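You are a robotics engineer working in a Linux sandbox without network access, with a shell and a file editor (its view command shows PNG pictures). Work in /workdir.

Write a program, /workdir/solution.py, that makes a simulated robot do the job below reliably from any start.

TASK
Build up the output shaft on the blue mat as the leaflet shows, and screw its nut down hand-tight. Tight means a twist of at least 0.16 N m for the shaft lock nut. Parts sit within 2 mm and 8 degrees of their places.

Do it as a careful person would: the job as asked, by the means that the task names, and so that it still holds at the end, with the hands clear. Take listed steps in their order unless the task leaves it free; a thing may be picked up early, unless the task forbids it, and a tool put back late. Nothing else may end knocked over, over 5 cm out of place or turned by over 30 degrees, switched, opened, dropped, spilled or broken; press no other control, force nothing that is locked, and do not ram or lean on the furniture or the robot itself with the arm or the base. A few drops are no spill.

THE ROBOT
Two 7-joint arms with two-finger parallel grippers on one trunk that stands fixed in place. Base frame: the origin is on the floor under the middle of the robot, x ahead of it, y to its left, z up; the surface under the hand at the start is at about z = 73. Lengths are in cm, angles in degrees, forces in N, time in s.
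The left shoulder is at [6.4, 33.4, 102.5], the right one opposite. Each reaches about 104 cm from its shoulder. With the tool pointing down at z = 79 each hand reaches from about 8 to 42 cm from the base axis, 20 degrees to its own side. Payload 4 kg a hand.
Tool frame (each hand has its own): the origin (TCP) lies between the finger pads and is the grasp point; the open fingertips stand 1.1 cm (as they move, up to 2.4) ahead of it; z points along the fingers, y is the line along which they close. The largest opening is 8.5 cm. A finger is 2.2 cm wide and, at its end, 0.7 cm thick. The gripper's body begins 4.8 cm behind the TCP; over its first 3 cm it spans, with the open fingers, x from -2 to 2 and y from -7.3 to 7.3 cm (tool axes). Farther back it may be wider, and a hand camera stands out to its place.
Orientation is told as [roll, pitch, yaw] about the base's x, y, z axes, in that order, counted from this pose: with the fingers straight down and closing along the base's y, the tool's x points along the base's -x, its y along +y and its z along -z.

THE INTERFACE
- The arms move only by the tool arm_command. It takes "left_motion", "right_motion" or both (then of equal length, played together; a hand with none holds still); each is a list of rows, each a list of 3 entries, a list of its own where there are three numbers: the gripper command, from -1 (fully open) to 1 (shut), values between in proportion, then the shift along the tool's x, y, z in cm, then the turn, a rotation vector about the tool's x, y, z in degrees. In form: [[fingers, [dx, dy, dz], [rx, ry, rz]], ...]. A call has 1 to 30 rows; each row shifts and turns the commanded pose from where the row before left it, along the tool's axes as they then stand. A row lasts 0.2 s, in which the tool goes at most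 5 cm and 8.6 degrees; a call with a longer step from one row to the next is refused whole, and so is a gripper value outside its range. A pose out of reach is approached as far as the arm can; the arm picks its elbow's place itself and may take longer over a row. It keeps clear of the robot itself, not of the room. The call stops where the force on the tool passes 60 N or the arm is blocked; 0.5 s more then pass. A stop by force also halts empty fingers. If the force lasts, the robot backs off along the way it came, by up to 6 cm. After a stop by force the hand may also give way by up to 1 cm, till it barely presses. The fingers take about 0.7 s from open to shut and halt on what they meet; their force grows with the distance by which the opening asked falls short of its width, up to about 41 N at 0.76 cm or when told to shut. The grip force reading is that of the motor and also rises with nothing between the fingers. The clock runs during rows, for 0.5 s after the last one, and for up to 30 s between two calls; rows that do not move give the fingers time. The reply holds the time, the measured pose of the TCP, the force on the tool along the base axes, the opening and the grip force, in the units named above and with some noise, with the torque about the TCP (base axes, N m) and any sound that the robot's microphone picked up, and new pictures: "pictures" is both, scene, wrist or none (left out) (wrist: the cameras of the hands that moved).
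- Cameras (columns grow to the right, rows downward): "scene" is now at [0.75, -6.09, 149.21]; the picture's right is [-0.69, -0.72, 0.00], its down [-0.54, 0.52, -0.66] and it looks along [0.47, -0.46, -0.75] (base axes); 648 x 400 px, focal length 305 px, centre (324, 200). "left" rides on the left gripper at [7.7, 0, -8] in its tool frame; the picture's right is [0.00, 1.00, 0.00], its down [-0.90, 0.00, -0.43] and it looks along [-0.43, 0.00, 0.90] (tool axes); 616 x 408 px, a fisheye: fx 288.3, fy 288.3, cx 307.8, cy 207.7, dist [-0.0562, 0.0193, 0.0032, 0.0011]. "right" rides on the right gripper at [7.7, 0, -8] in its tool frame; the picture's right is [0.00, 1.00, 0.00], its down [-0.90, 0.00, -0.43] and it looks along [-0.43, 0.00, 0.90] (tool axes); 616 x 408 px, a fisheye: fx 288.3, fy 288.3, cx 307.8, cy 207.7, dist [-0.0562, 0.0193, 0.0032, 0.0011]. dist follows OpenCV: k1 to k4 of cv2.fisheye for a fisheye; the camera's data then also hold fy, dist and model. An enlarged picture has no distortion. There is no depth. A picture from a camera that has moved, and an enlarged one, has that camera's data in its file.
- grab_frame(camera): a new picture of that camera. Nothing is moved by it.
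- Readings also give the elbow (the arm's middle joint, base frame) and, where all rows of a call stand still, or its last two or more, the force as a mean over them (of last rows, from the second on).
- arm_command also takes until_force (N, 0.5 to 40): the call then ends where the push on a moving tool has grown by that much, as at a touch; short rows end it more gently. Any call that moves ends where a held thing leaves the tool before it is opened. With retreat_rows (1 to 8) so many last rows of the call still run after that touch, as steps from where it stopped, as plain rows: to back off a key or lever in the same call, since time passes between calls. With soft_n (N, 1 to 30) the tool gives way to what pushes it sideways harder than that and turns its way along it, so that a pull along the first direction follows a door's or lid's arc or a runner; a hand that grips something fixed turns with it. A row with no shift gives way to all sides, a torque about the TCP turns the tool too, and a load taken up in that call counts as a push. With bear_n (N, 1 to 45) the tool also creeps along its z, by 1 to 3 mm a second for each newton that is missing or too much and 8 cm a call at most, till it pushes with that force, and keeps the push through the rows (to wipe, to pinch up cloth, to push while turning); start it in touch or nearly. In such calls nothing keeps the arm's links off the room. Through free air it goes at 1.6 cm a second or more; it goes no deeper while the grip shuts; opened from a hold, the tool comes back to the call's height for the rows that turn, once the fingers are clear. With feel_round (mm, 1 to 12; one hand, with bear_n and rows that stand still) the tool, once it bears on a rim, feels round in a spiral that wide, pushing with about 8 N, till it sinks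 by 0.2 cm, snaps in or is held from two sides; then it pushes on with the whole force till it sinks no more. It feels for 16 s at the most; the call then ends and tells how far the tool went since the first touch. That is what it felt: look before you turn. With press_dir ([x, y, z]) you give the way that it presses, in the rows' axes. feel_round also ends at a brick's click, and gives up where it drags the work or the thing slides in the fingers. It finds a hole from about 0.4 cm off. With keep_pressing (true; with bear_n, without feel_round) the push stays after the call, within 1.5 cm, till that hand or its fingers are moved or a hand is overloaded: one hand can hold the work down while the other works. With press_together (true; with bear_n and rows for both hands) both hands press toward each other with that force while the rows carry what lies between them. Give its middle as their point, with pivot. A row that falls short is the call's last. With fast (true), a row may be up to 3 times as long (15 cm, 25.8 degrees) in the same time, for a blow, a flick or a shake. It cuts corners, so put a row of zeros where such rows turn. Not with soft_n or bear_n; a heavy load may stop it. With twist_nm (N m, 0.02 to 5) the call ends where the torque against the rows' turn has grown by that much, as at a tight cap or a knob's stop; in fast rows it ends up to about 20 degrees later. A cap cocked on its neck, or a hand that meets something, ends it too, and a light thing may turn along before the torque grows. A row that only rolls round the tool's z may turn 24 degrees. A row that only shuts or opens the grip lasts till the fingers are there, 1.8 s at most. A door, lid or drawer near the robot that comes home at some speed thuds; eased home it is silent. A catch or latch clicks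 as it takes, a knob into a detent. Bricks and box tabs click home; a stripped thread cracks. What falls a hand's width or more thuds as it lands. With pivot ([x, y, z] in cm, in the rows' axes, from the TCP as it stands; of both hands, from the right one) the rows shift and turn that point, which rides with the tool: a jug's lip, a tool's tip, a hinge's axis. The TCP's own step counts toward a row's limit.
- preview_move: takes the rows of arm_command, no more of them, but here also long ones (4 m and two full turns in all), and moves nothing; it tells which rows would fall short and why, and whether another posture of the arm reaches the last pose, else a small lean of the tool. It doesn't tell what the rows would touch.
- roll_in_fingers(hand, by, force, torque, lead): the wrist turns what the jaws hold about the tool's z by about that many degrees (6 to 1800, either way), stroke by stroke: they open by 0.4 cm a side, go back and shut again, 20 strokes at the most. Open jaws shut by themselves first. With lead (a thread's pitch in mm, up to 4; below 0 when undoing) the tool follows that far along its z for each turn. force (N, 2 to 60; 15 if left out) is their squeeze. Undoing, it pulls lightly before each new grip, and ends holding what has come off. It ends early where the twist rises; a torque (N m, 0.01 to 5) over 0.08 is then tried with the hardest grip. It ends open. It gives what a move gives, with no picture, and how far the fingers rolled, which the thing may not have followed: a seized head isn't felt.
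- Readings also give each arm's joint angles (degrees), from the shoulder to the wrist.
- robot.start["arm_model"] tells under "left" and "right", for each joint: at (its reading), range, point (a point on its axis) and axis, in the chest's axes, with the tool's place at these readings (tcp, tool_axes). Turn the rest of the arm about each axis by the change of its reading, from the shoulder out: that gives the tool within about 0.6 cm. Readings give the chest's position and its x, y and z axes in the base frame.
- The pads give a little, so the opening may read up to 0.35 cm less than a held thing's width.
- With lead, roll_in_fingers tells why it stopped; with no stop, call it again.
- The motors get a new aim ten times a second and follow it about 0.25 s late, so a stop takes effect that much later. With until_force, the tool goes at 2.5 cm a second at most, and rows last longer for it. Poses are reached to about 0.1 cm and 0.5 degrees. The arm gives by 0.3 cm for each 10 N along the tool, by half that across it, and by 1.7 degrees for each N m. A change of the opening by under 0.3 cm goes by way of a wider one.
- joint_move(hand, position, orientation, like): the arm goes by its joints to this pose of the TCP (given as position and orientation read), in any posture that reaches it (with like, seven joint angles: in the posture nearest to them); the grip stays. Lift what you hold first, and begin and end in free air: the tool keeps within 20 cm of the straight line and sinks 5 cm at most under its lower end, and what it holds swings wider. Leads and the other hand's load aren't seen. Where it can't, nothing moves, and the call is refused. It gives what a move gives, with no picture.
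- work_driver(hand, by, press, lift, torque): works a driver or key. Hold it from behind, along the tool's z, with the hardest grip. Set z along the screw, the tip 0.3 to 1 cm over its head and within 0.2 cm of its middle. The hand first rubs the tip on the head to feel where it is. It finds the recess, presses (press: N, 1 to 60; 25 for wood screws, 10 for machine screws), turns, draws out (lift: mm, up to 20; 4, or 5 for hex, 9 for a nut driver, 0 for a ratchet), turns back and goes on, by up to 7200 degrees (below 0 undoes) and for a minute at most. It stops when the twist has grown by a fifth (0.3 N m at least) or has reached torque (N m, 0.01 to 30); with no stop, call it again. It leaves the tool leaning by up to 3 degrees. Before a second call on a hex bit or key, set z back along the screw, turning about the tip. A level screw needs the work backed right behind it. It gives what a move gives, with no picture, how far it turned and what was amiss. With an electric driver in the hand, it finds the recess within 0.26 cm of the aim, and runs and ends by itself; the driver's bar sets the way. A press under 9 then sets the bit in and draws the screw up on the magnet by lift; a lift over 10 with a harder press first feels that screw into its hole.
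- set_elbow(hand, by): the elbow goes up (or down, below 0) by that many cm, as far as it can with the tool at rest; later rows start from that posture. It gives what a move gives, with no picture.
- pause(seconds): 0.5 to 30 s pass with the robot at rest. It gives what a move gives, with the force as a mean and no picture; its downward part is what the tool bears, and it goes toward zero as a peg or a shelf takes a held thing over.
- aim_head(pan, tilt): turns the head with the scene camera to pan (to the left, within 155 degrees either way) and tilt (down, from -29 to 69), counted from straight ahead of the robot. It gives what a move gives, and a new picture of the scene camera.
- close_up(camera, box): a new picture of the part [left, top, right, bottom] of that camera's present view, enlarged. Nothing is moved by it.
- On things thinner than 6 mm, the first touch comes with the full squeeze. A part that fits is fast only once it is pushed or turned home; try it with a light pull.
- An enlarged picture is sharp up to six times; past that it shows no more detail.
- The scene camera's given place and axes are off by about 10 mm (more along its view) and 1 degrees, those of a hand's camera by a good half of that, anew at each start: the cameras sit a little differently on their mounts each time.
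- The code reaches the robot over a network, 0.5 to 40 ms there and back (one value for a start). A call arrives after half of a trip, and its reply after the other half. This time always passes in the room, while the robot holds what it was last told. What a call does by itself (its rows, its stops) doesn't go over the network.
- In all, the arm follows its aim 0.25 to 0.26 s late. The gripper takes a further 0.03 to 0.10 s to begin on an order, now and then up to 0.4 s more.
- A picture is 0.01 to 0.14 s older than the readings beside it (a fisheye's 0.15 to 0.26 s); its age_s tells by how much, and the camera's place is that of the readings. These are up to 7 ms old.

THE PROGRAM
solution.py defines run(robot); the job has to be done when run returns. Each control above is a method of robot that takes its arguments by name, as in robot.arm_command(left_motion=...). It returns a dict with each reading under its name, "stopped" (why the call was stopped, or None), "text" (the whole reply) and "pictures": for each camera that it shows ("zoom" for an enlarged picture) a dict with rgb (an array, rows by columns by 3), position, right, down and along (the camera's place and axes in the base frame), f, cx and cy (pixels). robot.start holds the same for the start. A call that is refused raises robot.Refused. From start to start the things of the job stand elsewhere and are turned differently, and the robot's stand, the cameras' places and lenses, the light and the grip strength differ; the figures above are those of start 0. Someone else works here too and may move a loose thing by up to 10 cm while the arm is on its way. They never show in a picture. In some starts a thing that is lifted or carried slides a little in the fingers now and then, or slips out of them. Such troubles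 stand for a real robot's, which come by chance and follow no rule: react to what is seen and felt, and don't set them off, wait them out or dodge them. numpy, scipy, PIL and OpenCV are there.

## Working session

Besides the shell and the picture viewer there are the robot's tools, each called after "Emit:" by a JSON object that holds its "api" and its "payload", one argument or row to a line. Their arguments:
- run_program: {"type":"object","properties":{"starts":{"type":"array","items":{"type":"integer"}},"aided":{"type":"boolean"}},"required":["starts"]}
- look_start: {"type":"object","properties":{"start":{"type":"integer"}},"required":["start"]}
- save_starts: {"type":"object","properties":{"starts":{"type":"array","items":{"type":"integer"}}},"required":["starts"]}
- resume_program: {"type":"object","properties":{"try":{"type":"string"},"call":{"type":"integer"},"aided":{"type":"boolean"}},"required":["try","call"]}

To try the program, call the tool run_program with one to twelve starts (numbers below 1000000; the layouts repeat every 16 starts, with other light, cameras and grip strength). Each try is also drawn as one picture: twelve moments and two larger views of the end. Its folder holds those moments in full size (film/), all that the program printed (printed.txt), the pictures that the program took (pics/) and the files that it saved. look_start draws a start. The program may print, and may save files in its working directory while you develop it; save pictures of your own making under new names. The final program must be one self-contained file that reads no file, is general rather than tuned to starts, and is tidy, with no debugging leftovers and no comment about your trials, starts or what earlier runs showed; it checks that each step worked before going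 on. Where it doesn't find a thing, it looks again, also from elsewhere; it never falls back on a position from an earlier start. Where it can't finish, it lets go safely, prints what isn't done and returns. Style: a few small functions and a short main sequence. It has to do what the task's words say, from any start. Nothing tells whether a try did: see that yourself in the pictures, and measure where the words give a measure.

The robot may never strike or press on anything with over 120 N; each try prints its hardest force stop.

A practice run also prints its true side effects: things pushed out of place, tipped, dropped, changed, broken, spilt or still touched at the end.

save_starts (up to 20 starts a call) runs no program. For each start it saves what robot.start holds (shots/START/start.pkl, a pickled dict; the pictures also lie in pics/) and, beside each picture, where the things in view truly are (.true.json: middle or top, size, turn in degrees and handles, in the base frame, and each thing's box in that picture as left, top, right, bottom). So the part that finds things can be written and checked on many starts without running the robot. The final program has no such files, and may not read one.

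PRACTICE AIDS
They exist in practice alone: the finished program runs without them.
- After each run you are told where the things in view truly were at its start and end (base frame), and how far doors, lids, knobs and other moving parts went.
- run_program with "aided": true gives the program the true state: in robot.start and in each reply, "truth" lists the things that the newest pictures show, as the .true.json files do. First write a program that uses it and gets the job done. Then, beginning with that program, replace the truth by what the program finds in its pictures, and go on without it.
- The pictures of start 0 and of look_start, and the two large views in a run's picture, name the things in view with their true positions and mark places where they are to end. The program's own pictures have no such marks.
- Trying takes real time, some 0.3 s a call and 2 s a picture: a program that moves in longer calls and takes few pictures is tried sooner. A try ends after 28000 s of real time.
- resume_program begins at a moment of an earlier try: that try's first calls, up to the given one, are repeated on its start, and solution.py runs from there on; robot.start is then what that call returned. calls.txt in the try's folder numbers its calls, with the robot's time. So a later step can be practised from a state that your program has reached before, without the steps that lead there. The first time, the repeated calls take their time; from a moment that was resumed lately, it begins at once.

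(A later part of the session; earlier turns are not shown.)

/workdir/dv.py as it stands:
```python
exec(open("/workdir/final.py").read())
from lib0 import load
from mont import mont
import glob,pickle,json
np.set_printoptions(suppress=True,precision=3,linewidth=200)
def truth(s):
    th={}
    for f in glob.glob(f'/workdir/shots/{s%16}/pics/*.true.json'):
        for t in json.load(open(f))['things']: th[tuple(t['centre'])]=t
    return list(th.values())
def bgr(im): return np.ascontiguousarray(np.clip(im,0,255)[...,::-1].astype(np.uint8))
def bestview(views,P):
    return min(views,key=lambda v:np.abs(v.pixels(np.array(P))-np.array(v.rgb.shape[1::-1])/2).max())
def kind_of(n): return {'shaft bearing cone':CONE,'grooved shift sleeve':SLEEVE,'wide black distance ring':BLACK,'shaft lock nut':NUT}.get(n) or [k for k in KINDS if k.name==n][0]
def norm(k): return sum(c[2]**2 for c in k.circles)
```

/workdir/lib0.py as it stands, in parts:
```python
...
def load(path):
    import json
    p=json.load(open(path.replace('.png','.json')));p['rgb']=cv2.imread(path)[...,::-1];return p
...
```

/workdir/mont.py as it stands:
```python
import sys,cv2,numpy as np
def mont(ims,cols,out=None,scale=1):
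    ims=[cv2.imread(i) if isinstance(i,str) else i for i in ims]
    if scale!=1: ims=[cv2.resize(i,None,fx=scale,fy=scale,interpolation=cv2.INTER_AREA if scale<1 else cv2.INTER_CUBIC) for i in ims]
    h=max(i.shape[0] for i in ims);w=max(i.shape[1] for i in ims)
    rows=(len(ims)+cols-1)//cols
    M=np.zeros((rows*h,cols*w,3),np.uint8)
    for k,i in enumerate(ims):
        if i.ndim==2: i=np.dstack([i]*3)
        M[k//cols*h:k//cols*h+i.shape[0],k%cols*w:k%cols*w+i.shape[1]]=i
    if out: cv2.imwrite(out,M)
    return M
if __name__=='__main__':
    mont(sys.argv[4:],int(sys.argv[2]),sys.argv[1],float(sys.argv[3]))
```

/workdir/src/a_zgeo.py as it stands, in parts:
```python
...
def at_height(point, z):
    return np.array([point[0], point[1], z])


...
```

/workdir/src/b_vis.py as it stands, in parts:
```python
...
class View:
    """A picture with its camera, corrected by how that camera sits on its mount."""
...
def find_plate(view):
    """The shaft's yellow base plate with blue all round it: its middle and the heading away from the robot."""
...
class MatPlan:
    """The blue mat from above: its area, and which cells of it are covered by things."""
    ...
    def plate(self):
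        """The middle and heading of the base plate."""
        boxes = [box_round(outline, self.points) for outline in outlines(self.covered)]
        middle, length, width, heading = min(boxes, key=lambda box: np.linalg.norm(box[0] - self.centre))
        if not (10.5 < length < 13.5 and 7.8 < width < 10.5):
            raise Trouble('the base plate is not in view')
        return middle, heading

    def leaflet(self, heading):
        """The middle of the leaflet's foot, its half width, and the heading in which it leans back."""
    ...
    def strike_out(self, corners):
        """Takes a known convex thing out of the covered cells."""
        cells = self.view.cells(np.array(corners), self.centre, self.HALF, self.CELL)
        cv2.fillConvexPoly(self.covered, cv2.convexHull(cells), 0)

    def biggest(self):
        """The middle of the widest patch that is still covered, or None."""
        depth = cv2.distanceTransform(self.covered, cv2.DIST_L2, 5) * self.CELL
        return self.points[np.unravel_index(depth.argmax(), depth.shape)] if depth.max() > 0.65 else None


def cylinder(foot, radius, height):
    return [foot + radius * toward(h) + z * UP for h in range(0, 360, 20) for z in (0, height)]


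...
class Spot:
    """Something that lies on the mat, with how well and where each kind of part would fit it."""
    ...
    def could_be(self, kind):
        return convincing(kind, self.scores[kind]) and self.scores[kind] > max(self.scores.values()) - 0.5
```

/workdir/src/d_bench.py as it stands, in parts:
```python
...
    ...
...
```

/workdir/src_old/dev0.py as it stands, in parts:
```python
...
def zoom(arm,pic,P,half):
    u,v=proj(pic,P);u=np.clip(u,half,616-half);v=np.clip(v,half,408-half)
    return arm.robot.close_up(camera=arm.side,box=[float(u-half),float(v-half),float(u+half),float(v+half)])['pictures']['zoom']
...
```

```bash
        middle = np.clip(frame.pixels(point), size, np.array(frame.rgb.shape[1::-1]) - size)
        reply = self.robot.close_up(camera=self.side, box=np.r_[middle - size, middle + size].tolist())
        return View(reply['pictures']['zoom'], self.mount)


E
cat > src/d_bench.py <<'E'
# ---------------------------------------------------------------- the work place

def gap_over(aside, above):
    """Distance from a solid that reaches down to the table, given how far beside and above it a point is."""
    return np.where(above > 0, np.hypot(np.maximum(aside, 0), above), aside)


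class Bench:
    """The two arms and what is known of the place where they work."""

    def __init__(self, robot):
        self.robot = robot
        self.arms = [Arm(robot, 'right'), Arm(robot, 'left')]
        self.steps = list(STEPS)   # those still to do
        self.base = None           # the shaft's axis at the level of the mat
        self.heading = None        # square to the base plate, away from the robot
        self.leaflet = None
        self.sides = None          # how far the mat reaches to the right and left of the shaft
        self.spots = []

    def raised(self, p):
        return at_height(p, self.base[2] + TRANSIT)

    def call(self, arm):
        """Makes way for this arm."""
        for other in self.arms:
            if other is not arm:
                other.park()

    def clearance(self, p, R, gap, target=None):
        """The least distance of the hand from other things, on its way down to the target or to the shaft."""
        centres, radii = hand_spheres(p, R, gap)
        offsets, height = centres - self.base, centres[:, 2] - self.base[2]
        ahead, left = offsets @ toward(self.heading), offsets @ toward(self.heading + 90)
        foot, half, facing = self.leaflet
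        gaps = [gap_over(np.maximum(abs(ahead) - 4.6, abs(left) - 6), height - 1.3),
                gap_over(np.minimum(left - self.sides[0], self.sides[1] - left) + 3, height - 4),
                np.max([height / 2 - 0.866 * (centres - foot) @ toward(facing), height - 27,
                        abs((centres - foot) @ toward(facing + 90)) - half], 0) - 0.7]
        if target is not None:
            gaps.append(gap_over(np.hypot(ahead, left) - 3.5, height - SHAFT_HEIGHT - 1))
        for spot in self.spots:
            if spot is not target:
                aside = np.linalg.norm((centres - spot.foot)[:, :2], axis=1) - spot.kind.width / 2
                gaps.append(gap_over(aside, height - spot.kind.height))
        return (np.min(gaps, 0) - radii).min()

    def fixtures(self):
        """The corners of the plate, the shaft with its parts and the leaflet."""
        foot, half, facing = self.leaflet
        stack = self.steps[0][1] + 2
        return ([self.base + a * toward(self.heading) + b * toward(self.heading + 90) + z * UP
                 for a in (-4.9, 4.9) for b in (-6.3, 6.3) for z in (0, 1.3)],
                cylinder(self.base, 3.2, stack), cylinder(self.base, 1.3, SHAFT_HEIGHT + 0.3),
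                [foot + a * toward(facing + 90) + b * (0.5 * toward(facing) + 0.866 * UP)
                 for a in (-half - 0.4, half + 0.4) for b in (-0.4, 31)])

    def name_spots(self):
        """Shares out the parts that are still wanted among the spots. Returns the kinds that are found."""
        wanted = [kind for kind, _ in self.steps]
        if not self.spots:
            return []
        scores = np.array([[spot.scores[kind] * spot.could_be(kind) for kind in wanted] for spot in self.spots])
        pairs = [(i, j) for i, j in zip(*linear_sum_assignment(scores, maximize=True)) if scores[i, j] > 0]
        for i, j in pairs:
            self.spots[i].kind = wanted[j]
        return [wanted[j] for _, j in pairs]


def look_down(bench, ahead=0, left=0):
    """A plan of the mat from high above it, with the arm that took it; None where neither arm reaches."""
    eye = bench.base + ahead * toward(bench.heading) + left * toward(bench.heading + 90) + 46 * UP
    for lean in (12, 25):
        R = tool_axes(bench.heading, lean)
        for arm in bench.arms:
            if arm.posture([(eye - R @ CAMERA, R)])[1] > 5:
                bench.call(arm)
                arm.travel(eye - R @ CAMERA, R)
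                if arm.gap < 8.5:
                    arm.grip(8.5)
                return arm, MatPlan(arm.view(), bench.base + 0.5 * UP)
    return None, None


def find_bench(bench):
    """Finds the shaft with the head's camera, then measures the place from above."""
    found = find_plate(View(bench.robot.start['pictures']['scene']))
    for pan, tilt in ((0, 45), (-45, 50), (45, 50), (-20, 35), (20, 35), (-90, 50), (90, 50)):
        if found is None:
            for arm in bench.arms:
                arm.park()
            found = find_plate(View(bench.robot.aim_head(pan=pan, tilt=tilt)['pictures']['scene']))
    if found is None:
        raise Trouble('the shaft is nowhere to be seen')
    bench.base, bench.heading = at_height(found[0], TABLE), found[1]
    for ahead, left in ((0, 0), (-3, 0), (0, 3), (0, -3), (3, 0)):
        try:
            _, plan = look_down(bench, ahead, left)
            if plan is not None:
                middle, bench.heading = plan.plate()
                bench.base = at_height(middle, TABLE)
                bench.leaflet = plan.leaflet(bench.heading)
                across = (plan.points[plan.area > 0] - bench.base) @ toward(bench.heading + 90)
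                bench.sides = across.min(), across.max()
                return
        except Trouble as trouble:
            print(f'{trouble}: looking from elsewhere')
    raise Trouble('the base plate cannot be measured')


def spots_in(bench, arm, plan):
    """Takes a closer look at each loose thing in the plan."""
    views, spots = [], []
    for corners in bench.fixtures():
        plan.strike_out(corners)
    while (middle := plan.biggest()) is not None:
        view = next((v for v in views if v.shows(middle, 4.2)), None)
        if view is None:
            view = arm.close_view(middle, 5)
            views.append(view)
        spot = Spot(view, at_height(middle, bench.base[2]), 2)
        plan.strike_out(cylinder(middle, 1.2, 0))
        if spot.could_be(spot.kind):
            plan.strike_out(cylinder(spot.foot, spot.kind.width / 2 + 0.4, spot.kind.height))
            spots.append(spot)
    return spots


def survey(bench):
    """Finds the loose parts afresh, from further viewpoints as long as some are missing."""
    bench.spots = []
    for ahead, left in ((0, 0), (0, -24), (0, 24), (-12, 0)):
        arm, plan = look_down(bench, ahead, left)
        for spot in [] if plan is None else spots_in(bench, arm, plan):
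            twins = [other for other in bench.spots if np.linalg.norm(other.foot - spot.foot) < 2]
            if all(max(spot.scores.values()) > max(twin.scores.values()) for twin in twins):
                bench.spots = [other for other in bench.spots if other not in twins] + [spot]
        if len(bench.name_spots()) == len(bench.steps):
            return


def shaft_headings(bench, arm, kind, seat, headings):
    """(ease, heading, posture) for those headings in which the arm can bring the part down the shaft."""
    options = []
    for heading in headings:
        turns = range(0, STROKE + 1, 30) if kind is NUT else [0]
        poses = [grip_pose(kind, bench.base + seat * UP, heading - turn) for turn in turns]
        posture, room = arm.posture([(bench.raised(poses[0][0]), poses[0][1])] + poses)
        if room > 4 and all(bench.clearance(*pose, kind.width + 1.5) > 0.5 for pose in poses):
            options.append((min(room, 22), heading, posture))
    return options


def sight_shaft(arm, sightings, reach):
    view = arm.close_view(arm.tip, reach + 1)
    contrast, place = find_shaft_end(view, arm.tip, reach)
    if contrast > 40:
        sightings.append((view.data, view.pixels(place)))
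        arm.mount, arm.tip, _ = fit_mount(sightings, arm.tip, 0.5)


def feel_shaft(arm):
    """The height of the shaft's end, by a light touch with the shut fingers."""
    arm.grip(0)
    arm.line(arm.tip + 1.5 * UP - arm.R @ finger_corner(0))
    touched = arm.line(arm.p - 4 * UP, step=0.15, until_force=3)
    p, R = arm.measured()
    arm.line(arm.p + 3 * UP)
    if not touched:
        raise Trouble('the end of the shaft is not where it seemed')
    return (p + R @ finger_corner(0))[2]


def calibrate(bench, arm):
    """Looks at the shaft's end from two sides and touches it: that gives its place and the camera's correction."""
    options = shaft_headings(bench, arm, CONE, STEPS[0][1], bench.heading + np.arange(-180, 180, 10))
    easy = [option for option in options if option[0] >= min(20, max(ease for ease, _, _ in options))]
    arm.tip, sightings = bench.base + SHAFT_HEIGHT * UP, []
    try:
        arm.grip(8.5)
        for _, heading, posture in (easy[0], easy[-1]):
            R = tool_axes(heading, LEAN)
            arm.travel(arm.tip + 12 * UP - R @ finger_corner(3), R, posture)
            sight_shaft(arm, sightings, 1.2 if sightings else 2.2)
            arm.line(arm.tip + 2 * UP - R @ finger_corner(3))
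            sight_shaft(arm, sightings, 1.2)
            if heading == easy[-1][1] and len(sightings) >= 3:
                arm.tip[2] = feel_shaft(arm)
            arm.line(bench.raised(arm.p))
        if len(sightings) < 3:
            raise Trouble('the end of the shaft is hard to see')
        arm.mount, arm.tip, misses = fit_mount(sightings, arm.tip, 0.01)
        if misses.max() > 0.15:
            raise Trouble('the views of the shaft disagree')
    except Trouble:
        arm.mount, arm.tip = np.zeros(6), None
        raise
    bench.base = arm.tip - SHAFT_HEIGHT * UP


E
cat > src/e_work.py <<'E'
# ---------------------------------------------------------------- handling the parts

class Load:
    """A part in the fingers."""

    def __init__(self, arm, kind, foot):
        p, R = arm.measured()
        self.arm, self.kind, self.home = arm, kind, (arm.p, arm.R, arm.read('joint angles'))
        self.offset = R.T @ (foot - p)   # of the middle of its underside, in tool axes
        self.phase = 0.0                 # of its grooves or flats, from the tool's heading

    def foot(self):
        p, R = self.arm.measured()
        return p + R @ self.offset

    def pose(self, foot, heading):
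        R = tool_axes(heading, self.kind.lean)
        return foot - R @ self.offset, R

    def held(self):
        return self.arm.gap == 0 and abs(self.arm.read('finger_gap') - self.kind.width) < 0.5

    def inspect(self):
        """Looks how the part sits in the fingers now."""
        if not self.held():
            raise Trouble(f'the {self.kind.name} is not in the fingers')
        patch = Patch(self.arm.close_view(self.foot() + self.kind.height * UP, 4.2), self.foot() + UP)
        foot, gain = patch.place(self.kind, self.foot(), 0.9)
        if not convincing(self.kind, gain):
            raise Trouble(f'the {self.kind.name} sits badly in the fingers')
        p, R = self.arm.measured()
        self.offset = R.T @ (foot - p)
        if self.kind.sixfold:
            self.phase = patch.phase(self.kind, foot) - heading_of(R)

    def lower(self, z, step, force=8):
        return self.arm.line(self.arm.p + (z - self.foot()[2]) * UP, step=step, until_force=force)


def opening(kind):
    return kind.width + 1.2


def plan_pick(bench, kind):
    """The spot, arm, heading and posture that give the most room for taking such a part."""
    options = []
    for arm in bench.arms:
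        if not shaft_headings(bench, arm, kind, bench.steps[0][1], range(0, 360, 15)):
            continue
        for spot in (spot for spot in bench.spots if spot.kind is kind):
            headings = spot.patch.phase(kind, spot.foot) + np.arange(30, 390, 60) if kind is NUT else range(0, 360, 10)
            for heading in headings:
                p, R = grip_pose(kind, spot.foot, heading)
                posture, room = arm.posture([(bench.raised(p), R), (p, R)])
                clear = bench.clearance(p, R, opening(kind), spot)
                if room > 3 and clear > 0:
                    effort = 6 * arm.parked + 4 * (arm.tip is None) + abs(posture - arm.read('joint angles')).max() / 50
                    options.append((10 * min(clear, 1.5) + min(room, 20) - effort, spot, arm, heading, posture))
    if not options:
        raise Trouble(f'the {kind.name} cannot be reached')
    return max(options, key=lambda option: option[0])[1:]


def hover(bench, arm, spot, heading):
    """Comes close over the part and finds it afresh from there. Returns its place and the heading to grip it in."""
    kind = spot.kind
    for _ in range(3):
        p, R = grip_pose(kind, spot.foot, heading)
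        arm.gap = opening(kind)
        arm.line(p + 4 * UP, R)
        arm.swing(p + 4 * UP, R)
        seen = Spot(arm.close_view(spot.foot + UP, 4.7), at_height(spot.foot, bench.base[2]), 1.5)
        bench.spots.remove(spot)
        if not seen.could_be(seen.kind):
            raise Trouble(f'the {kind.name} is no longer where it was')
        bench.spots.append(seen)
        bench.name_spots()
        if seen.kind is not kind:
            raise Trouble(f'from close by the {kind.name} looks like a {seen.kind.name}')
        if kind is NUT:
            heading += wrap(seen.patch.phase(kind, seen.foot) + 30 - heading, 60)
        shift, spot = np.linalg.norm(seen.foot - spot.foot), seen
        if bench.clearance(*grip_pose(kind, spot.foot, heading), opening(kind), spot) < -0.2:
            raise Trouble(f'there is no room beside the {kind.name}')
        if shift < 0.6:
            return spot, heading
    raise Trouble(f'the {kind.name} does not keep still')


def pick(bench, kind):
    """Takes such a part from the mat."""
    if kind not in bench.name_spots():
        survey(bench)
    if kind not in bench.name_spots():
        raise Trouble(f'the {kind.name} is nowhere to be seen')
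    spot, arm, heading, posture = plan_pick(bench, kind)
    bench.call(arm)
    if arm.tip is None:
        calibrate(bench, arm)
    p, R = grip_pose(kind, spot.foot, heading)
    arm.travel(bench.raised(p), R, posture)
    spot, heading = hover(bench, arm, spot, heading)
    p, R = grip_pose(kind, spot.foot, heading)
    arm.line(p + 3 * UP, R)
    bench.spots.remove(spot)
    if arm.line(p + 0.15 * UP, step=0.5, until_force=6):
        raise Trouble(f'the fingers met something beside the {kind.name}')
    arm.swing(p, R)
    arm.grip(0)
    return Load(arm, kind, spot.foot)


def carry(bench, load, seat):
    """Brings the part just over the shaft's end, with its grooves in line with the splines."""
    arm, kind = load.arm, load.kind
    if not load.held():
        raise Trouble(f'the fingers missed the {kind.name}')
    arm.line(arm.p + 4 * UP, step=2)
    arm.swing(arm.p, arm.R)
    load.inspect()
    arm.line(bench.raised(arm.p))
    splined = kind.sixfold and kind is not NUT
    headings = bench.heading + 90 - load.phase + np.arange(0, 360, 60) if splined else np.arange(0, 360, 5)
    options = shaft_headings(bench, arm, kind, seat, headings)
    if not options:
        raise Trouble(f'the {kind.name} cannot be brought to the shaft as it is held')
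    _, heading, posture = max(options, key=lambda o: o[0] - abs(o[2] - arm.read('joint angles')).max() / 30)
    p, R = load.pose(arm.tip + 0.8 * UP, heading)
    arm.travel(bench.raised(p), R, posture)
    arm.line(p + 0.7 * UP)
    arm.swing(p, R)
    load.inspect()
    if splined:
        heading += wrap(bench.heading + 90 - load.phase - heading, 60)
    arm.swing(*load.pose(arm.tip + 0.5 * UP, heading))


def slide_down(load, z):
    """Lowers the part along the shaft to its seat, feeling round wherever it catches."""
    arm = load.arm
    for _ in range(5):
        if load.foot()[2] < z + 1.5 or not load.lower(z + 1.2, 0.5):
            load.lower(z - 0.5, 0.2)
        if not load.held():
            raise Trouble(f'the {load.kind.name} slipped on the shaft')
        if load.foot()[2] < z + 0.15:
            return
        arm.follow([(arm.p, arm.R)] * 3, bear_n=10, feel_round=2, press_dir=(-UP @ arm.R).tolist())
    raise Trouble(f'the {load.kind.name} does not go down to its seat')


def let_go(bench, arm, kind):
    arm.grip(kind.width + 1.5)
    arm.line(arm.p - 5 * toward(heading_of(arm.R)) + UP)
    arm.line(bench.raised(arm.p))


def turn_about_shaft(load, z, angle, lead, step, **options):
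    """Turns the hand about the shaft's axis, clockwise from above, with the nut's underside at first at height z."""
    start = heading_of(load.arm.R)
    turns = np.linspace(0, angle, int(np.ceil(abs(angle) / step)) + 1)[1:]
    return load.arm.follow([load.pose(at_height(load.arm.tip, z - lead * turn / 360), start - turn) for turn in turns],
                           **options)


def twist(arm):
    """The clockwise twist that the hand puts on the shaft."""
    arm.reply = arm.robot.pause(seconds=1)
    lever = (arm.read('position') - arm.tip) / 100
    return (arm.read('ft_torque') + np.cross(lever, arm.read('wrist_force')))[2]


def screw_down(bench, load, seat):
    """Sets the nut on the thread and turns it, stroke by stroke, until it is tight."""
    arm = load.arm
    load.lower(bench.base[2] + THREAD_START - 0.4, 0.15, force=4)
    z = load.foot()[2]
    if not load.held() or abs(z - bench.base[2] - THREAD_START) > 0.25:
        raise Trouble('the nut does not sit on the thread')
    while z > seat - 0.25:
        start = heading_of(arm.R)
        stopped = turn_about_shaft(load, z, STROKE, LEAD, 8 if z > seat + 0.2 else 2, twist_nm=TWIST)
        turned = wrap(start - heading_of(arm.R))
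        z -= LEAD * turned / 360
        if stopped and z < seat + 0.25 and twist(arm) > 0.2:
            return
        arm.grip(opening(NUT) + 0.2)
        turn_about_shaft(load, z, -60 * round(turned / 60), 0, 8)
        arm.grip(0)
    raise Trouble('the nut does not become tight')


def install(bench, kind, seat):
    load = pick(bench, kind)
    carry(bench, load, seat)
    if kind is NUT:
        screw_down(bench, load, bench.base[2] + seat)
    else:
        slide_down(load, bench.base[2] + seat)
    let_go(bench, load.arm, kind)


def run(robot):
    bench = Bench(robot)
    find_bench(bench)
    survey(bench)
    while bench.steps:
        for attempt in range(3):
            try:
                install(bench, *bench.steps[0])
                break
            except Trouble as trouble:
                print(trouble)
                for arm in bench.arms:
                    if not arm.parked:
                        if arm.gap == 0 and arm.read('finger_gap') > 1:
                            return
                        arm.line(bench.raised(arm.p))
        else:
            return
        bench.steps.pop(0)
    for arm in bench.arms:
        arm.park()
E
cat > src/z_dev.py <<'E'


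# ======================= development instrumentation
import time as _time, traceback as _tb
np.set_printoptions(suppress=True, precision=2, linewidth=220)
_S = {'load': None, 'truth': None}
class _Spy:
    def __init__(s, r): s._r = r; s.start = r.start; s.Refused = r.Refused; s.n = 0
    def __getattr__(s, name):
        f = getattr(s._r, name)
        def g(**kw):
            s.n += 1
            r = f(**kw)
            if r.get('truth') is not None and r.get('pictures'): _S['truth'] = r['truth']
            side = kw.get('hand') or ('left' if 'left_motion' in kw else 'right' if 'right_motion' in kw else None)
            if side and f'{side}_position' in r:
                o = {k: v for k, v in kw.items() if k in ('until_force', 'bear_n', 'twist_nm')}
                extra = [l for l in r['text'].split('\n') if ': [' not in l and not l.startswith(('t:', 'left_', 'right_')) and l.strip()]
                print('   #%d %.1f %s %s p %s F %s T %s gap %s q %s %s %s' % (s.n, r['t'], name[:5] + side[0], o or '', r[side + '_position'], r[side + '_wrist_force'], r[side + '_ft_torque'],
                      r[side + '_finger_gap'], np.round(r[side + '_joint angles']).astype(int).tolist(), r['stopped'] or '', extra or ''))
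            return r
        return g
def _near(foot, d=3):
    return [(t['name'], t['centre'], t['yaw'], t['tilt']) for t in _S['truth'] or [] if np.linalg.norm(np.array(t['centre']) - foot) < d]
def _after(owner, name, fn):
    f = owner[name] if isinstance(owner, dict) else getattr(owner, name)
    def g(*a, **k):
        r = f(*a, **k); fn(r, *a, **k); return r
    if isinstance(owner, dict): owner[name] = g
    else: setattr(owner, name, g)
_G = globals()
_after(_G, 'find_bench', lambda r, b: print('BENCH', b.base, b.heading, b.leaflet, b.sides))
_after(_G, 'survey', lambda r, b: print('SURVEY', len(b.name_spots()), 'of', len(b.steps), *['\n     %s %s %.2f' % (s.kind.name, s.foot, s.scores[s.kind]) for s in b.spots]))
_after(_G, 'find_shaft_end', lambda r, *a: print('  END', r))
_after(_G, 'fit_mount', lambda r, *a: print('  FIT', r))
_after(_G, 'feel_shaft', lambda r, *a: print('  FELT', r))
_after(_G, 'plan_pick', lambda r, b, k: print('PICK', k.name, r[0].foot, r[1].side, r[2], r[3].round(), 'clear %.1f' % b.clearance(*grip_pose(k, r[0].foot, r[2]), opening(k), r[0])))
_after(_G, 'hover', lambda r, b, a, s, h: print('  HOVER', r[0].foot, 'shift', r[0].foot - s.foot, sorted([(round(float(v), 2), k.name[:8]) for k, v in r[0].scores.items()])[-2:], _near(r[0].foot)))
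_after(_G, 'twist', lambda r, a: print('  TWIST', r, a.read('ft_torque'), a.read('wrist_force')))
_after(Load, 'lower', lambda r, l, *a, **k: print('  LOWERED', l.foot() - l.arm.tip + UP * SHAFT_HEIGHT))
_insp = Load.inspect
def _inspect(l):
    f0 = l.foot()
    try: _insp(l)
    finally: print('  INSPECT', l.foot(), 'shift', l.foot() - f0, 'phase %.1f' % wrap(l.phase + heading_of(l.arm.R), 60), 'mid z %.2f' % (l.foot()[2] + l.kind.height / 2), _near(l.foot()))
Load.inspect = _inspect
_run = run
def run(robot):
    try: _run(_Spy(robot))
    except Exception: print(_tb.format_exc())
E
cat > build.sh <<'E'
#!/bin/bash
cd /workdir; cat src/a_base.py src/a_parts.py src/a_zgeo.py src/b_vis.py src/c_arm.py src/d_bench.py src/e_work.py > final.py
if [ "$1" = final ]; then cp final.py solution.py; else cat final.py src/z_dev.py $1 > solution.py; fi
E
chmod +x build.sh; ./build.sh; rm src/dev0.py
sed -i '1s/.*/exec(open("\/workdir\/final.py").read())/' dv.py
cat > t_sur.py <<'E'
from dv import *
import time
class Rb: pass
for s in(1,4,12,14):
    r=Rb();r.start=pickle.load(open(f'shots/{s}/start.pkl','rb'))
    m,t=pickle.load(open(f'v/cal{s}.pkl','rb'));m=m*0
    V=[View(load(f),m) for f in sorted(glob.glob(f'runs/019_start{s}/pics/*zoom.png'))[1:-8]]
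    ov=View(load(sorted(glob.glob(f'runs/019_start{s}/pics/*right.png'))[1]),m);th=truth(s)
    b=Bench(r);c,b.heading=find_plate(View(r.start['pictures']['scene']));t0=time.time()
    plan=MatPlan(ov,at_height(c,73.5));c,b.heading=plan.plate();b.base=at_height(c,73);b.leaflet=plan.leaflet(b.heading)
    ac=(plan.points[plan.area>0]-b.base)@toward(b.heading+90);b.sides=ac.min(),ac.max();print(s,b.base,b.heading,b.leaflet,b.sides,time.time()-t0)
    A=b.arms[0];n=[0]
    def cv(p,h): n[0]+=1;return bestview(V,p)
    A.close_view=cv
    b.spots=spots_in(b,A,plan);print(len(b.name_spots()),n,time.time()-t0)
    for sp in b.spots:
        u=min(th,key=lambda u:np.linalg.norm(u['centre'][:2]-sp.foot[:2]));d=sp.foot[:2]-u['centre'][:2]
        t0=time.time()
        try: o=plan_pick(b,sp.kind);o=(o[1].side,o[2],o[3].round(),round(b.clearance(*grip_pose(sp.kind,o[0].foot,o[2]),opening(sp.kind),o[0]),1))
        except Trouble as e: o=e
        print('  %-12s %-12s'%(u['name'][:12] if np.linalg.norm(d)<3 else '?',sp.kind.name[:12]),np.sort(list(sp.scores.values()))[-2:],'w %.2f'%sp.patch.warmth(sp.kind,sp.foot),d,o,'%.1f'%(time.time()-t0))
E
python3 t_sur.py
```

```text
1 [69.434 -2.013 73.   ] -0.8680648803710747 (array([82.688,  4.688, 73.5  ]), np.float64(21.01328793042503), np.float64(-1.8680648803710747)) (np.float64(-34.82782230774026), np.float64(34.99144232070738)) 0.20925331115722656
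16 [16] 14.768768072128296
  red-marked g red-marked g [0.162 2.31 ] w 0.72 [ 0.174 -0.003] ('left', 260, array([  6.,  39.,   0.,  72., -56.,  81., 110.]), np.float64(2.0)) 0.1
  brass synchr brass synchr [0.321 1.066] w 0.65 [-0.116  0.441] ('right', 60, array([-55.,  34., -54.,  97., -35.,  46.,  93.]), np.float64(1.9)) 0.2
  brass synchr brass synchr [0.223 1.84 ] w 0.48 [ 0.034 -0.389] ('right', 60, array([-55.,  34., -54.,  97., -35.,  46.,  93.]), np.float64(1.9)) 0.2
  green-marked green-marked [-0.038  1.24 ] w -0.14 [-0.198  0.315] ('right', 50, array([ 12.,  31.,  37.,  94., -82.,  67., 109.]), np.float64(1.5)) 0.1
  yellow-marke yellow-marke [0.729 1.47 ] w 0.93 [ 0.078 -0.183] ('left', 280, array([ -5.,  37.,   0.,  76., -58.,  73., 107.]), np.float64(1.5)) 0.1
  shaft bearin bearing cone [0.894 1.95 ] w -0.04 [-0.298  0.149] ('left', 280, array([-13.,  38.,   0.,  74., -56.,  80., 110.]), np.float64(1.7)) 0.2
  ?            bronze thrus [0.434 1.507] w 0.65 [-0.234 -7.253] ('right', 300, array([  52.,   32.,   36.,   91.,   43.,   60., -104.]), np.float64(1.7)) 0.2
  shaft bearin bearing cone [0.969 2.418] w 0.01 [ 0.21  -0.357] ('left', 280, array([-13.,  38.,   0.,  74., -56.,  80., 110.]), np.float64(1.7)) 0.2
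  dark synchro dark synchro [-0.445  0.642] w 0.16 [ 0.3   -0.197] ('right', 90, array([ 25.,  40.,   0.,  71., -61.,  58.,  94.]), np.float64(1.6)) 0.1
  white-marked white-marked [1.346 2.749] w -0.01 [ 0.2   -0.407] ('left', 20, array([ -24.,   29.,  -63.,  109.,   94.,   60., -107.]), np.float64(1.4)) 0.1
  blue-marked  blue-marked  [1.337 2.973] w -0.94 [0.098 0.149] ('right', 80, array([-24.,  32., -36.,  91., -44.,  54., 100.]), np.float64(2.5)) 0.1
  wide black d black distan [0.836 2.088] w -0.04 [-0.002 -0.273] ('left', 300, array([ -4.,  39.,   0.,  72., -61.,  58.,  94.]), np.float64(3.0)) 0.1
  ?            lock nut     [-0.283  1.718] w 0.10 [ 2.522 -7.317] ('left', np.float64(343.98624713408606), array([  7.,  46., -38.,  48.,  37.,  64., -20.]), np.float64(1.6)) 0.1
  needle cage  needle cage  [1.64  2.685] w 0.72 [ 0.268 -0.417] ('right', 60, array([ 61.,  41.,  29.,  74., -73.,  30.,  67.]), np.float64(2.2)) 0.1
  needle cage  bright dista [1.964 2.769] w 0.26 [-0.148 -0.273] ('right', 350, array([-29.,  34., -53.,  97.,  95.,  38., -87.]), np.float64(1.5)) 0.1
  bright dista bright dista [1.122 1.961] w -0.08 [-0.43   0.421] ('right', 350, array([-29.,  34., -53.,  97.,  95.,  38., -87.]), np.float64(1.5)) 0.1
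  bronze thrus bronze thrus [0.766 1.663] w 0.44 [-0.34   0.519] ('right', 300, array([  52.,   32.,   36.,   91.,   43.,   60., -104.]), np.float64(1.7)) 0.2
4 [ 48.013 -50.313  73.   ] -45.000000000000014 (array([ 53.895, -62.323,  73.5  ]), np.float64(21.705049625668224), np.float64(-47.000000000000014)) (np.float64(-35.69121531987065), np.float64(35.797280258089316)) 0.17223119735717773
17 [17] 11.308944940567017
  grooved shif shift sleeve [-0.61   2.611] w -0.16 [0.078 0.237] ('right', 30, array([-119.,   30.,  -62.,  108.,  -33.,   62.,  107.]), np.float64(1.3)) 0.1
  red-marked g red-marked g [0.424 2.706] w 0.59 [0.47  0.447] ('right', 260, array([  27.,   41.,   14.,   70.,   40.,   96., -119.]), np.float64(1.3)) 0.1
  green-marked green-marked [1.707 2.517] w -0.13 [-0.062  0.115] ('right', 20, array([-129.,   31.,  -59.,  105.,  -32.,   65.,  108.]), np.float64(1.7)) 0.1
  brass synchr brass synchr [-0.158  1.933] w 0.63 [-0.032  0.221] ('right', 310, array([ 11.,  41.,   0.,  69.,  60.,  55., -91.]), np.float64(2.4)) 0.1
  brass synchr brass synchr [-0.306  1.145] w 0.69 [0.9   0.279] ('right', 310, array([ 11.,  41.,   0.,  69.,  60.,  55., -91.]), np.float64(2.4)) 0.1
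  shaft bearin bearing cone [1.049 1.74 ] w -0.04 [0.132 0.121] ('right', 300, array([  49.,   34.,   34.,   89.,   43.,   60., -102.]), np.float64(1.1)) 0.1
  bronze thrus bronze thrus [1.712 2.882] w 0.49 [-0.104  0.101] ('right', 220, array([  35.,   26.,   73.,  118.,   31.,   70., -115.]), np.float64(1.7)) 0.1
  yellow-marke yellow-marke [1.508 2.568] w 1.09 [0.382 0.569] ('left', 320, array([ 57.,  36., -16.,  79.,  71.,  32., -78.]), np.float64(1.9)) 0.1
  shaft bearin bearing cone [1.428 1.798] w 0.00 [0.576 0.431] ('right', 300, array([  49.,   34.,   34.,   89.,   43.,   60., -102.]), np.float64(1.1)) 0.1
  ?            bronze thrus [1.521 1.844] w 0.60 [-9.07  -3.143] ('right', 220, array([  35.,   26.,   73.,  118.,   31.,   70., -115.]), np.float64(1.7)) 0.1
  dark synchro dark synchro [-0.634  0.59 ] w 0.13 [0.436 0.689] ('right', 300, array([  74.,   34.,   54.,   97.,   32.,   61., -103.]), np.float64(1.7)) 0.1
  white-marked white-marked [1.005 1.491] w 0.00 [0.764 0.689] ('right', 330, array([  -7.,   34.,  -54.,   98.,   89.,   73., -110.]), np.float64(1.6)) 0.1
  blue-marked  blue-marked  [1.601 3.092] w -0.92 [0.024 0.373] ('right', 220, array([  34.,   36.,   51.,   93.,   18.,   95., -124.]), np.float64(2.8)) 0.1
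  needle cage  needle cage  [1.176 2.352] w 0.48 [ 0.02  -0.059] ('right', 290, array([  38.,   40.,    0.,   71.,   51.,   92., -117.]), np.float64(2.2)) 0.1
  wide black d black distan [0.576 1.834] w -0.02 [0.8   0.413] ('right', 300, array([  19.,   38.,   -0.,   74.,   60.,   69., -103.]), np.float64(1.8)) 0.1
  ?            lock nut     [0.039 1.396] w 0.11 [ 7.488 -7.091] ('right', np.float64(306.0447121852323), array([-27.,  27., -40.,  83.,  47.,  67., -77.]), np.float64(2.4)) 0.1
  needle cage  needle cage  [0.426 1.925] w 0.66 [0.552 0.709] ('right', 290, array([  38.,   40.,    0.,   71.,   51.,   92., -117.]), np.float64(2.2)) 0.1
12 [ 48.187 -51.038  73.   ] -44.99999999999999 (array([ 52.82 , -67.734,  73.5  ]), np.float64(21.26947636871305), np.float64(-45.99999999999999)) (np.float64(-35.21391338725279), np.float64(35.107856001749376)) 0.20178580284118652
18 [17] 12.900225639343262
  grooved shif shift sleeve [-0.622  2.693] w -0.17 [ 0.428 -0.288] ('right', 50, array([-94.,  35., -33.,  86., -31.,  89., 120.]), np.float64(1.5)) 0.1
  red-marked g red-marked g [0.428 2.556] w 0.50 [ 0.342 -0.45 ] ('right', 280, array([  45.,   32.,   36.,   91.,   39.,   70., -110.]), np.float64(1.7)) 0.1
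  green-marked green-marked [1.235 2.772] w -0.15 [ 0.409 -0.282] ('right', 20, array([-130.,   32.,  -58.,  103.,  -31.,   68.,  109.]), np.float64(1.8)) 0.1
  brass synchr brass synchr [0.235 1.886] w 0.61 [ 0.503 -0.26 ] ('right', 330, array([ -5.,  34., -16.,  82.,  75.,  38., -87.]), np.float64(2.4)) 0.2
  brass synchr brass synchr [0.007 1.719] w 0.68 [ 0.287 -0.486] ('right', 330, array([ -5.,  34., -16.,  82.,  75.,  38., -87.]), np.float64(2.4)) 0.2
  yellow-marke yellow-marke [1.119 3.734] w 1.06 [ 0.388 -0.41 ] ('left', 270, array([ 42.,  40.,   0.,  71., -61.,  44.,  85.]), np.float64(2.4)) 0.1
  shaft bearin bearing cone [1.765 2.661] w -0.05 [ 0.383 -0.326] ('right', 280, array([  23.,   42.,   -0.,   66.,   53.,   90., -112.]), np.float64(2.0)) 0.2
  shaft bearin bearing cone [1.092 3.007] w -0.01 [ 0.313 -0.502] ('right', 280, array([  23.,   42.,   -0.,   66.,   53.,   90., -112.]), np.float64(2.0)) 0.2
  dark synchro dark synchro [-0.668  0.912] w 0.13 [ 0.442 -0.446] ('right', 290, array([  46.,   35.,   16.,   81.,   45.,   82., -115.]), np.float64(1.6)) 0.1
  white-marked white-marked [0.263 1.37 ] w -0.09 [ 0.331 -0.53 ] ('right', 310, array([  33.,   33.,   -0.,   83.,   60.,   70., -108.]), np.float64(1.3)) 0.1
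  ?            bronze thrus [1.187 2.218] w 0.61 [-5.778  7.104] ('right', 200, array([ -30.,   38.,   15.,   76.,   38.,   95., -122.]), np.float64(1.7)) 0.2
  blue-marked  blue-marked  [2.377 4.002] w -0.88 [ 0.43  -0.294] ('right', 220, array([  30.,   36.,   51.,   92.,   19.,   93., -122.]), np.float64(1.6)) 0.1
  needle cage  needle cage  [1.707 2.874] w 0.55 [ 0.386 -0.32 ] ('right', 340, array([ -13.,   36.,  -73.,  108.,   94.,   80., -112.]), np.float64(2.6)) 0.2
  wide black d black distan [0.502 2.387] w -0.03 [ 0.425 -0.406] ('right', 290, array([  11.,   42.,   -0.,   66.,   58.,   72., -100.]), np.float64(1.9)) 0.1
  ?            lock nut     [-0.079  1.408] w 0.11 [ 5.093 -9.456] ('right', np.float64(244.69500709444304), array([ 11.,  47.,  38.,  47.,   3.,  97., -97.]), np.float64(0.9)) 0.1
  needle cage  needle cage  [1.3   2.616] w 0.66 [ 0.376 -0.532] ('right', 340, array([ -13.,   36.,  -73.,  108.,   94.,   80., -112.]), np.float64(2.6)) 0.2
  bronze thrus bronze thrus [1.208 2.731] w 0.08 [ 0.4   -0.282] ('right', 200, array([ -30.,   38.,   15.,   76.,   38.,   95., -122.]), np.float64(1.7)) 0.2
  bright dista bright dista [1.44  2.627] w -0.08 [ 0.418 -0.348] ('right', 10, array([-107.,   30.,  -38.,   95.,  -43.,   61.,  106.]), np.float64(2.2)) 0.2
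14 [ 48.263 -50.288  73.   ] -45.000000000000036 (array([ 58.108, -58.002,  73.5  ]), np.float64(20.65430299303329), np.float64(-48.000000000000036)) (np.float64(-34.10021804896534), np.float64(34.524495065189136)) 0.14302420616149902
10 [14] 16.91936731338501
  brass synchr brass synchr [0.584 0.801] w 0.41 [-0.176 -0.088] ('right', 350, array([-34.,  33., -56., 101.,  97.,  37., -89.]), np.float64(0.9)) 0.1
  shaft bearin bearing cone [1.061 1.345] w -0.07 [0.617 0.622] ('right', 330, array([ -33.,   34.,  -78.,  113.,   95.,   76., -111.]), np.float64(1.3)) 0.2
  dark synchro dark synchro [-0.852  0.317] w 0.09 [ 0.26  -0.032] ('right', 290, array([ 57.,  34.,  53.,  97.,  33.,  56., -99.]), np.float64(1.6)) 0.1
  shaft bearin bearing cone [0.831 1.55 ] w -0.02 [ 0.081 -0.228] ('right', 330, array([ -33.,   34.,  -78.,  113.,   95.,   76., -111.]), np.float64(1.3)) 0.3
  white-marked white-marked [0.747 1.227] w 0.02 [ 0.002 -0.308] ('right', 300, array([  31.,   38.,    0.,   75.,   57.,   78., -109.]), np.float64(2.1)) 0.2
  wide black d black distan [0.585 1.583] w -0.04 [-0.067 -0.088] ('right', 330, array([ -28.,   31.,  -59.,  104.,   94.,   61., -105.]), np.float64(1.3)) 0.1
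  needle cage  needle cage  [1.578 2.066] w 0.72 [ 0.218 -0.54 ] ('right', 290, array([  43.,   39.,   -0.,   72.,   49.,   95., -120.]), np.float64(2.5)) 0.1
  ?            lock nut     [-0.289  1.871] w 0.10 [ 6.174 -3.268] ('right', np.float64(329.636284940899), array([-45.,  27., -63.,  91.,  52.,  60., -62.]), np.float64(2.8)) 0.1
  needle cage  bright dista [1.105 1.947] w 0.01 [0.627 0.402] ('right', 10, array([-126.,   32.,  -57.,  102.,  -34.,   58.,  103.]), np.float64(1.1)) 0.1
  red-marked g red-marked g [0.257 1.017] w 0.72 [ 0.533 -0.134] ('right', 250, array([  41.,   35.,   33.,   86.,   28.,   94., -124.]), np.float64(2.1)) 0.1
```

```bash
cd /workdir && cat > t_sur2.py <<'E'
from dv import *
import time
class Rb: pass
ims=[]
for s in(1,14):
    r=Rb();r.start=pickle.load(open(f'shots/{s}/start.pkl','rb'))
    m,t=pickle.load(open(f'v/cal{s}.pkl','rb'));m=m*0
    V=[View(load(f),m) for f in sorted(glob.glob(f'runs/019_start{s}/pics/*zoom.png'))[1:-8]]
    ov=View(load(sorted(glob.glob(f'runs/019_start{s}/pics/*right.png'))[1]),m);th=truth(s)
    b=Bench(r);c,b.heading=find_plate(View(r.start['pictures']['scene']));t0=time.time()
    plan=MatPlan(ov,at_height(c,73.5));c,b.heading=plan.plate();b.base=at_height(c,73);b.leaflet=plan.leaflet(b.heading)
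    im=bgr(ov.plan(plan.centre,60,.15)[0]);c0=plan.covered.copy()
    for k in b.fixtures(): plan.strike_out(k)
    im[c0>0]=im[c0>0]//2+[0,0,100];im[plan.covered>0,1]=255
    while (middle := plan.biggest()) is not None:
        spot=Spot(bestview(V,middle),at_height(middle,73),2);plan.strike_out(cylinder(middle,1.2,0))
        u=min(th,key=lambda u:np.linalg.norm(u['centre'][:2]-middle[:2]))
        ok=spot.could_be(spot.kind)
        if ok: plan.strike_out(cylinder(spot.foot, spot.kind.width / 2 + 0.4, spot.kind.height))
        else: print(s,u['name'],middle[:2]-u['centre'][:2],spot.kind.name,spot.scores[spot.kind],norm(spot.kind));ims.append(bgr(spot.patch.image))
    cv2.imwrite(f'v/m{s}.png',im)
for i,m in enumerate(ims): cv2.imwrite(f'v/p{i:02d}.png',m)
print(len(ims))
E
rm -f v/p??.png; python3 t_sur2.py; python3 mont.py v/a.png 2 1 v/m1.png v/m14.png; python3 mont.py v/b.png 6 0.6 v/p??.png
```

```text
1 grooved shift sleeve [-0.2   -0.075] shift sleeve -0.03839708016292642 3.3800000000000003
1 grooved shift sleeve [0.85  1.875] shift sleeve 0.002109111915750722 3.3800000000000003
1 grooved shift sleeve [ 1.15  -1.725] dark synchro hub -0.9414611594886522 1.05
1 grooved shift sleeve [-1.7    1.425] shift sleeve 0.025167550459347543 3.3800000000000003
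1 bright distance collar [22.75   8.325] dark synchro hub -1.7850001335144043 1.05
1 grooved shift sleeve [-1.1   -2.025] dark synchro hub -1.0493830503881716 1.05
1 grooved shift sleeve [2.05  0.225] dark synchro hub -0.881100027649443 1.05
1 grooved shift sleeve [-2.3   -0.525] dark synchro hub -0.963321359257587 1.05
14 grooved shift sleeve [0.737 0.312] dark synchro hub -0.5995760299485791 1.05
14 red-marked gear [0.587 0.012] red-marked gear 0.9169603182198286 3.25
14 brass synchro ring [1.238 0.212] black distance ring -0.20076943682400905 2.4200000000000004
14 green-marked gear [0.837 0.312] dark synchro hub -0.22570345588583268 1.05
14 yellow-marked gear [ 0.438 -0.188] yellow-marked gear 0.4174685766790206 3.69
14 bronze thrust ring [1.288 0.912] bearing cone 0.7724384068895339 3.1
14 bronze thrust ring [-5.762  7.212] bronze thrust ring 0.06479779159967425 2.88
14 blue-marked gear [0.388 0.212] bearing cone 0.07153524160647398 3.1
14 grooved shift sleeve [-0.763 -1.188] dark synchro hub -1.0248763576773938 1.05
14 grooved shift sleeve [2.237 1.812] dark synchro hub -0.6200568579065681 1.05
14 green-marked gear [1.887 2.112] dark synchro hub -0.20392404970985312 1.05
14 grooved shift sleeve [-0.013  2.262] dark synchro hub -0.5426877173721798 1.05
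14 grooved shift sleeve [ 1.938 -1.338] dark synchro hub -0.8334991562116095 1.05
14 grooved shift sleeve [-1.362  0.762] brass synchro ring -0.8704509773039231 2.25
14 bright distance collar [0.487 0.812] bright distance collar 0.43779750090038927 2.4200000000000004
14 brass synchro ring [0.337 1.862] dark synchro hub -0.14096841025701515 1.05
24
```

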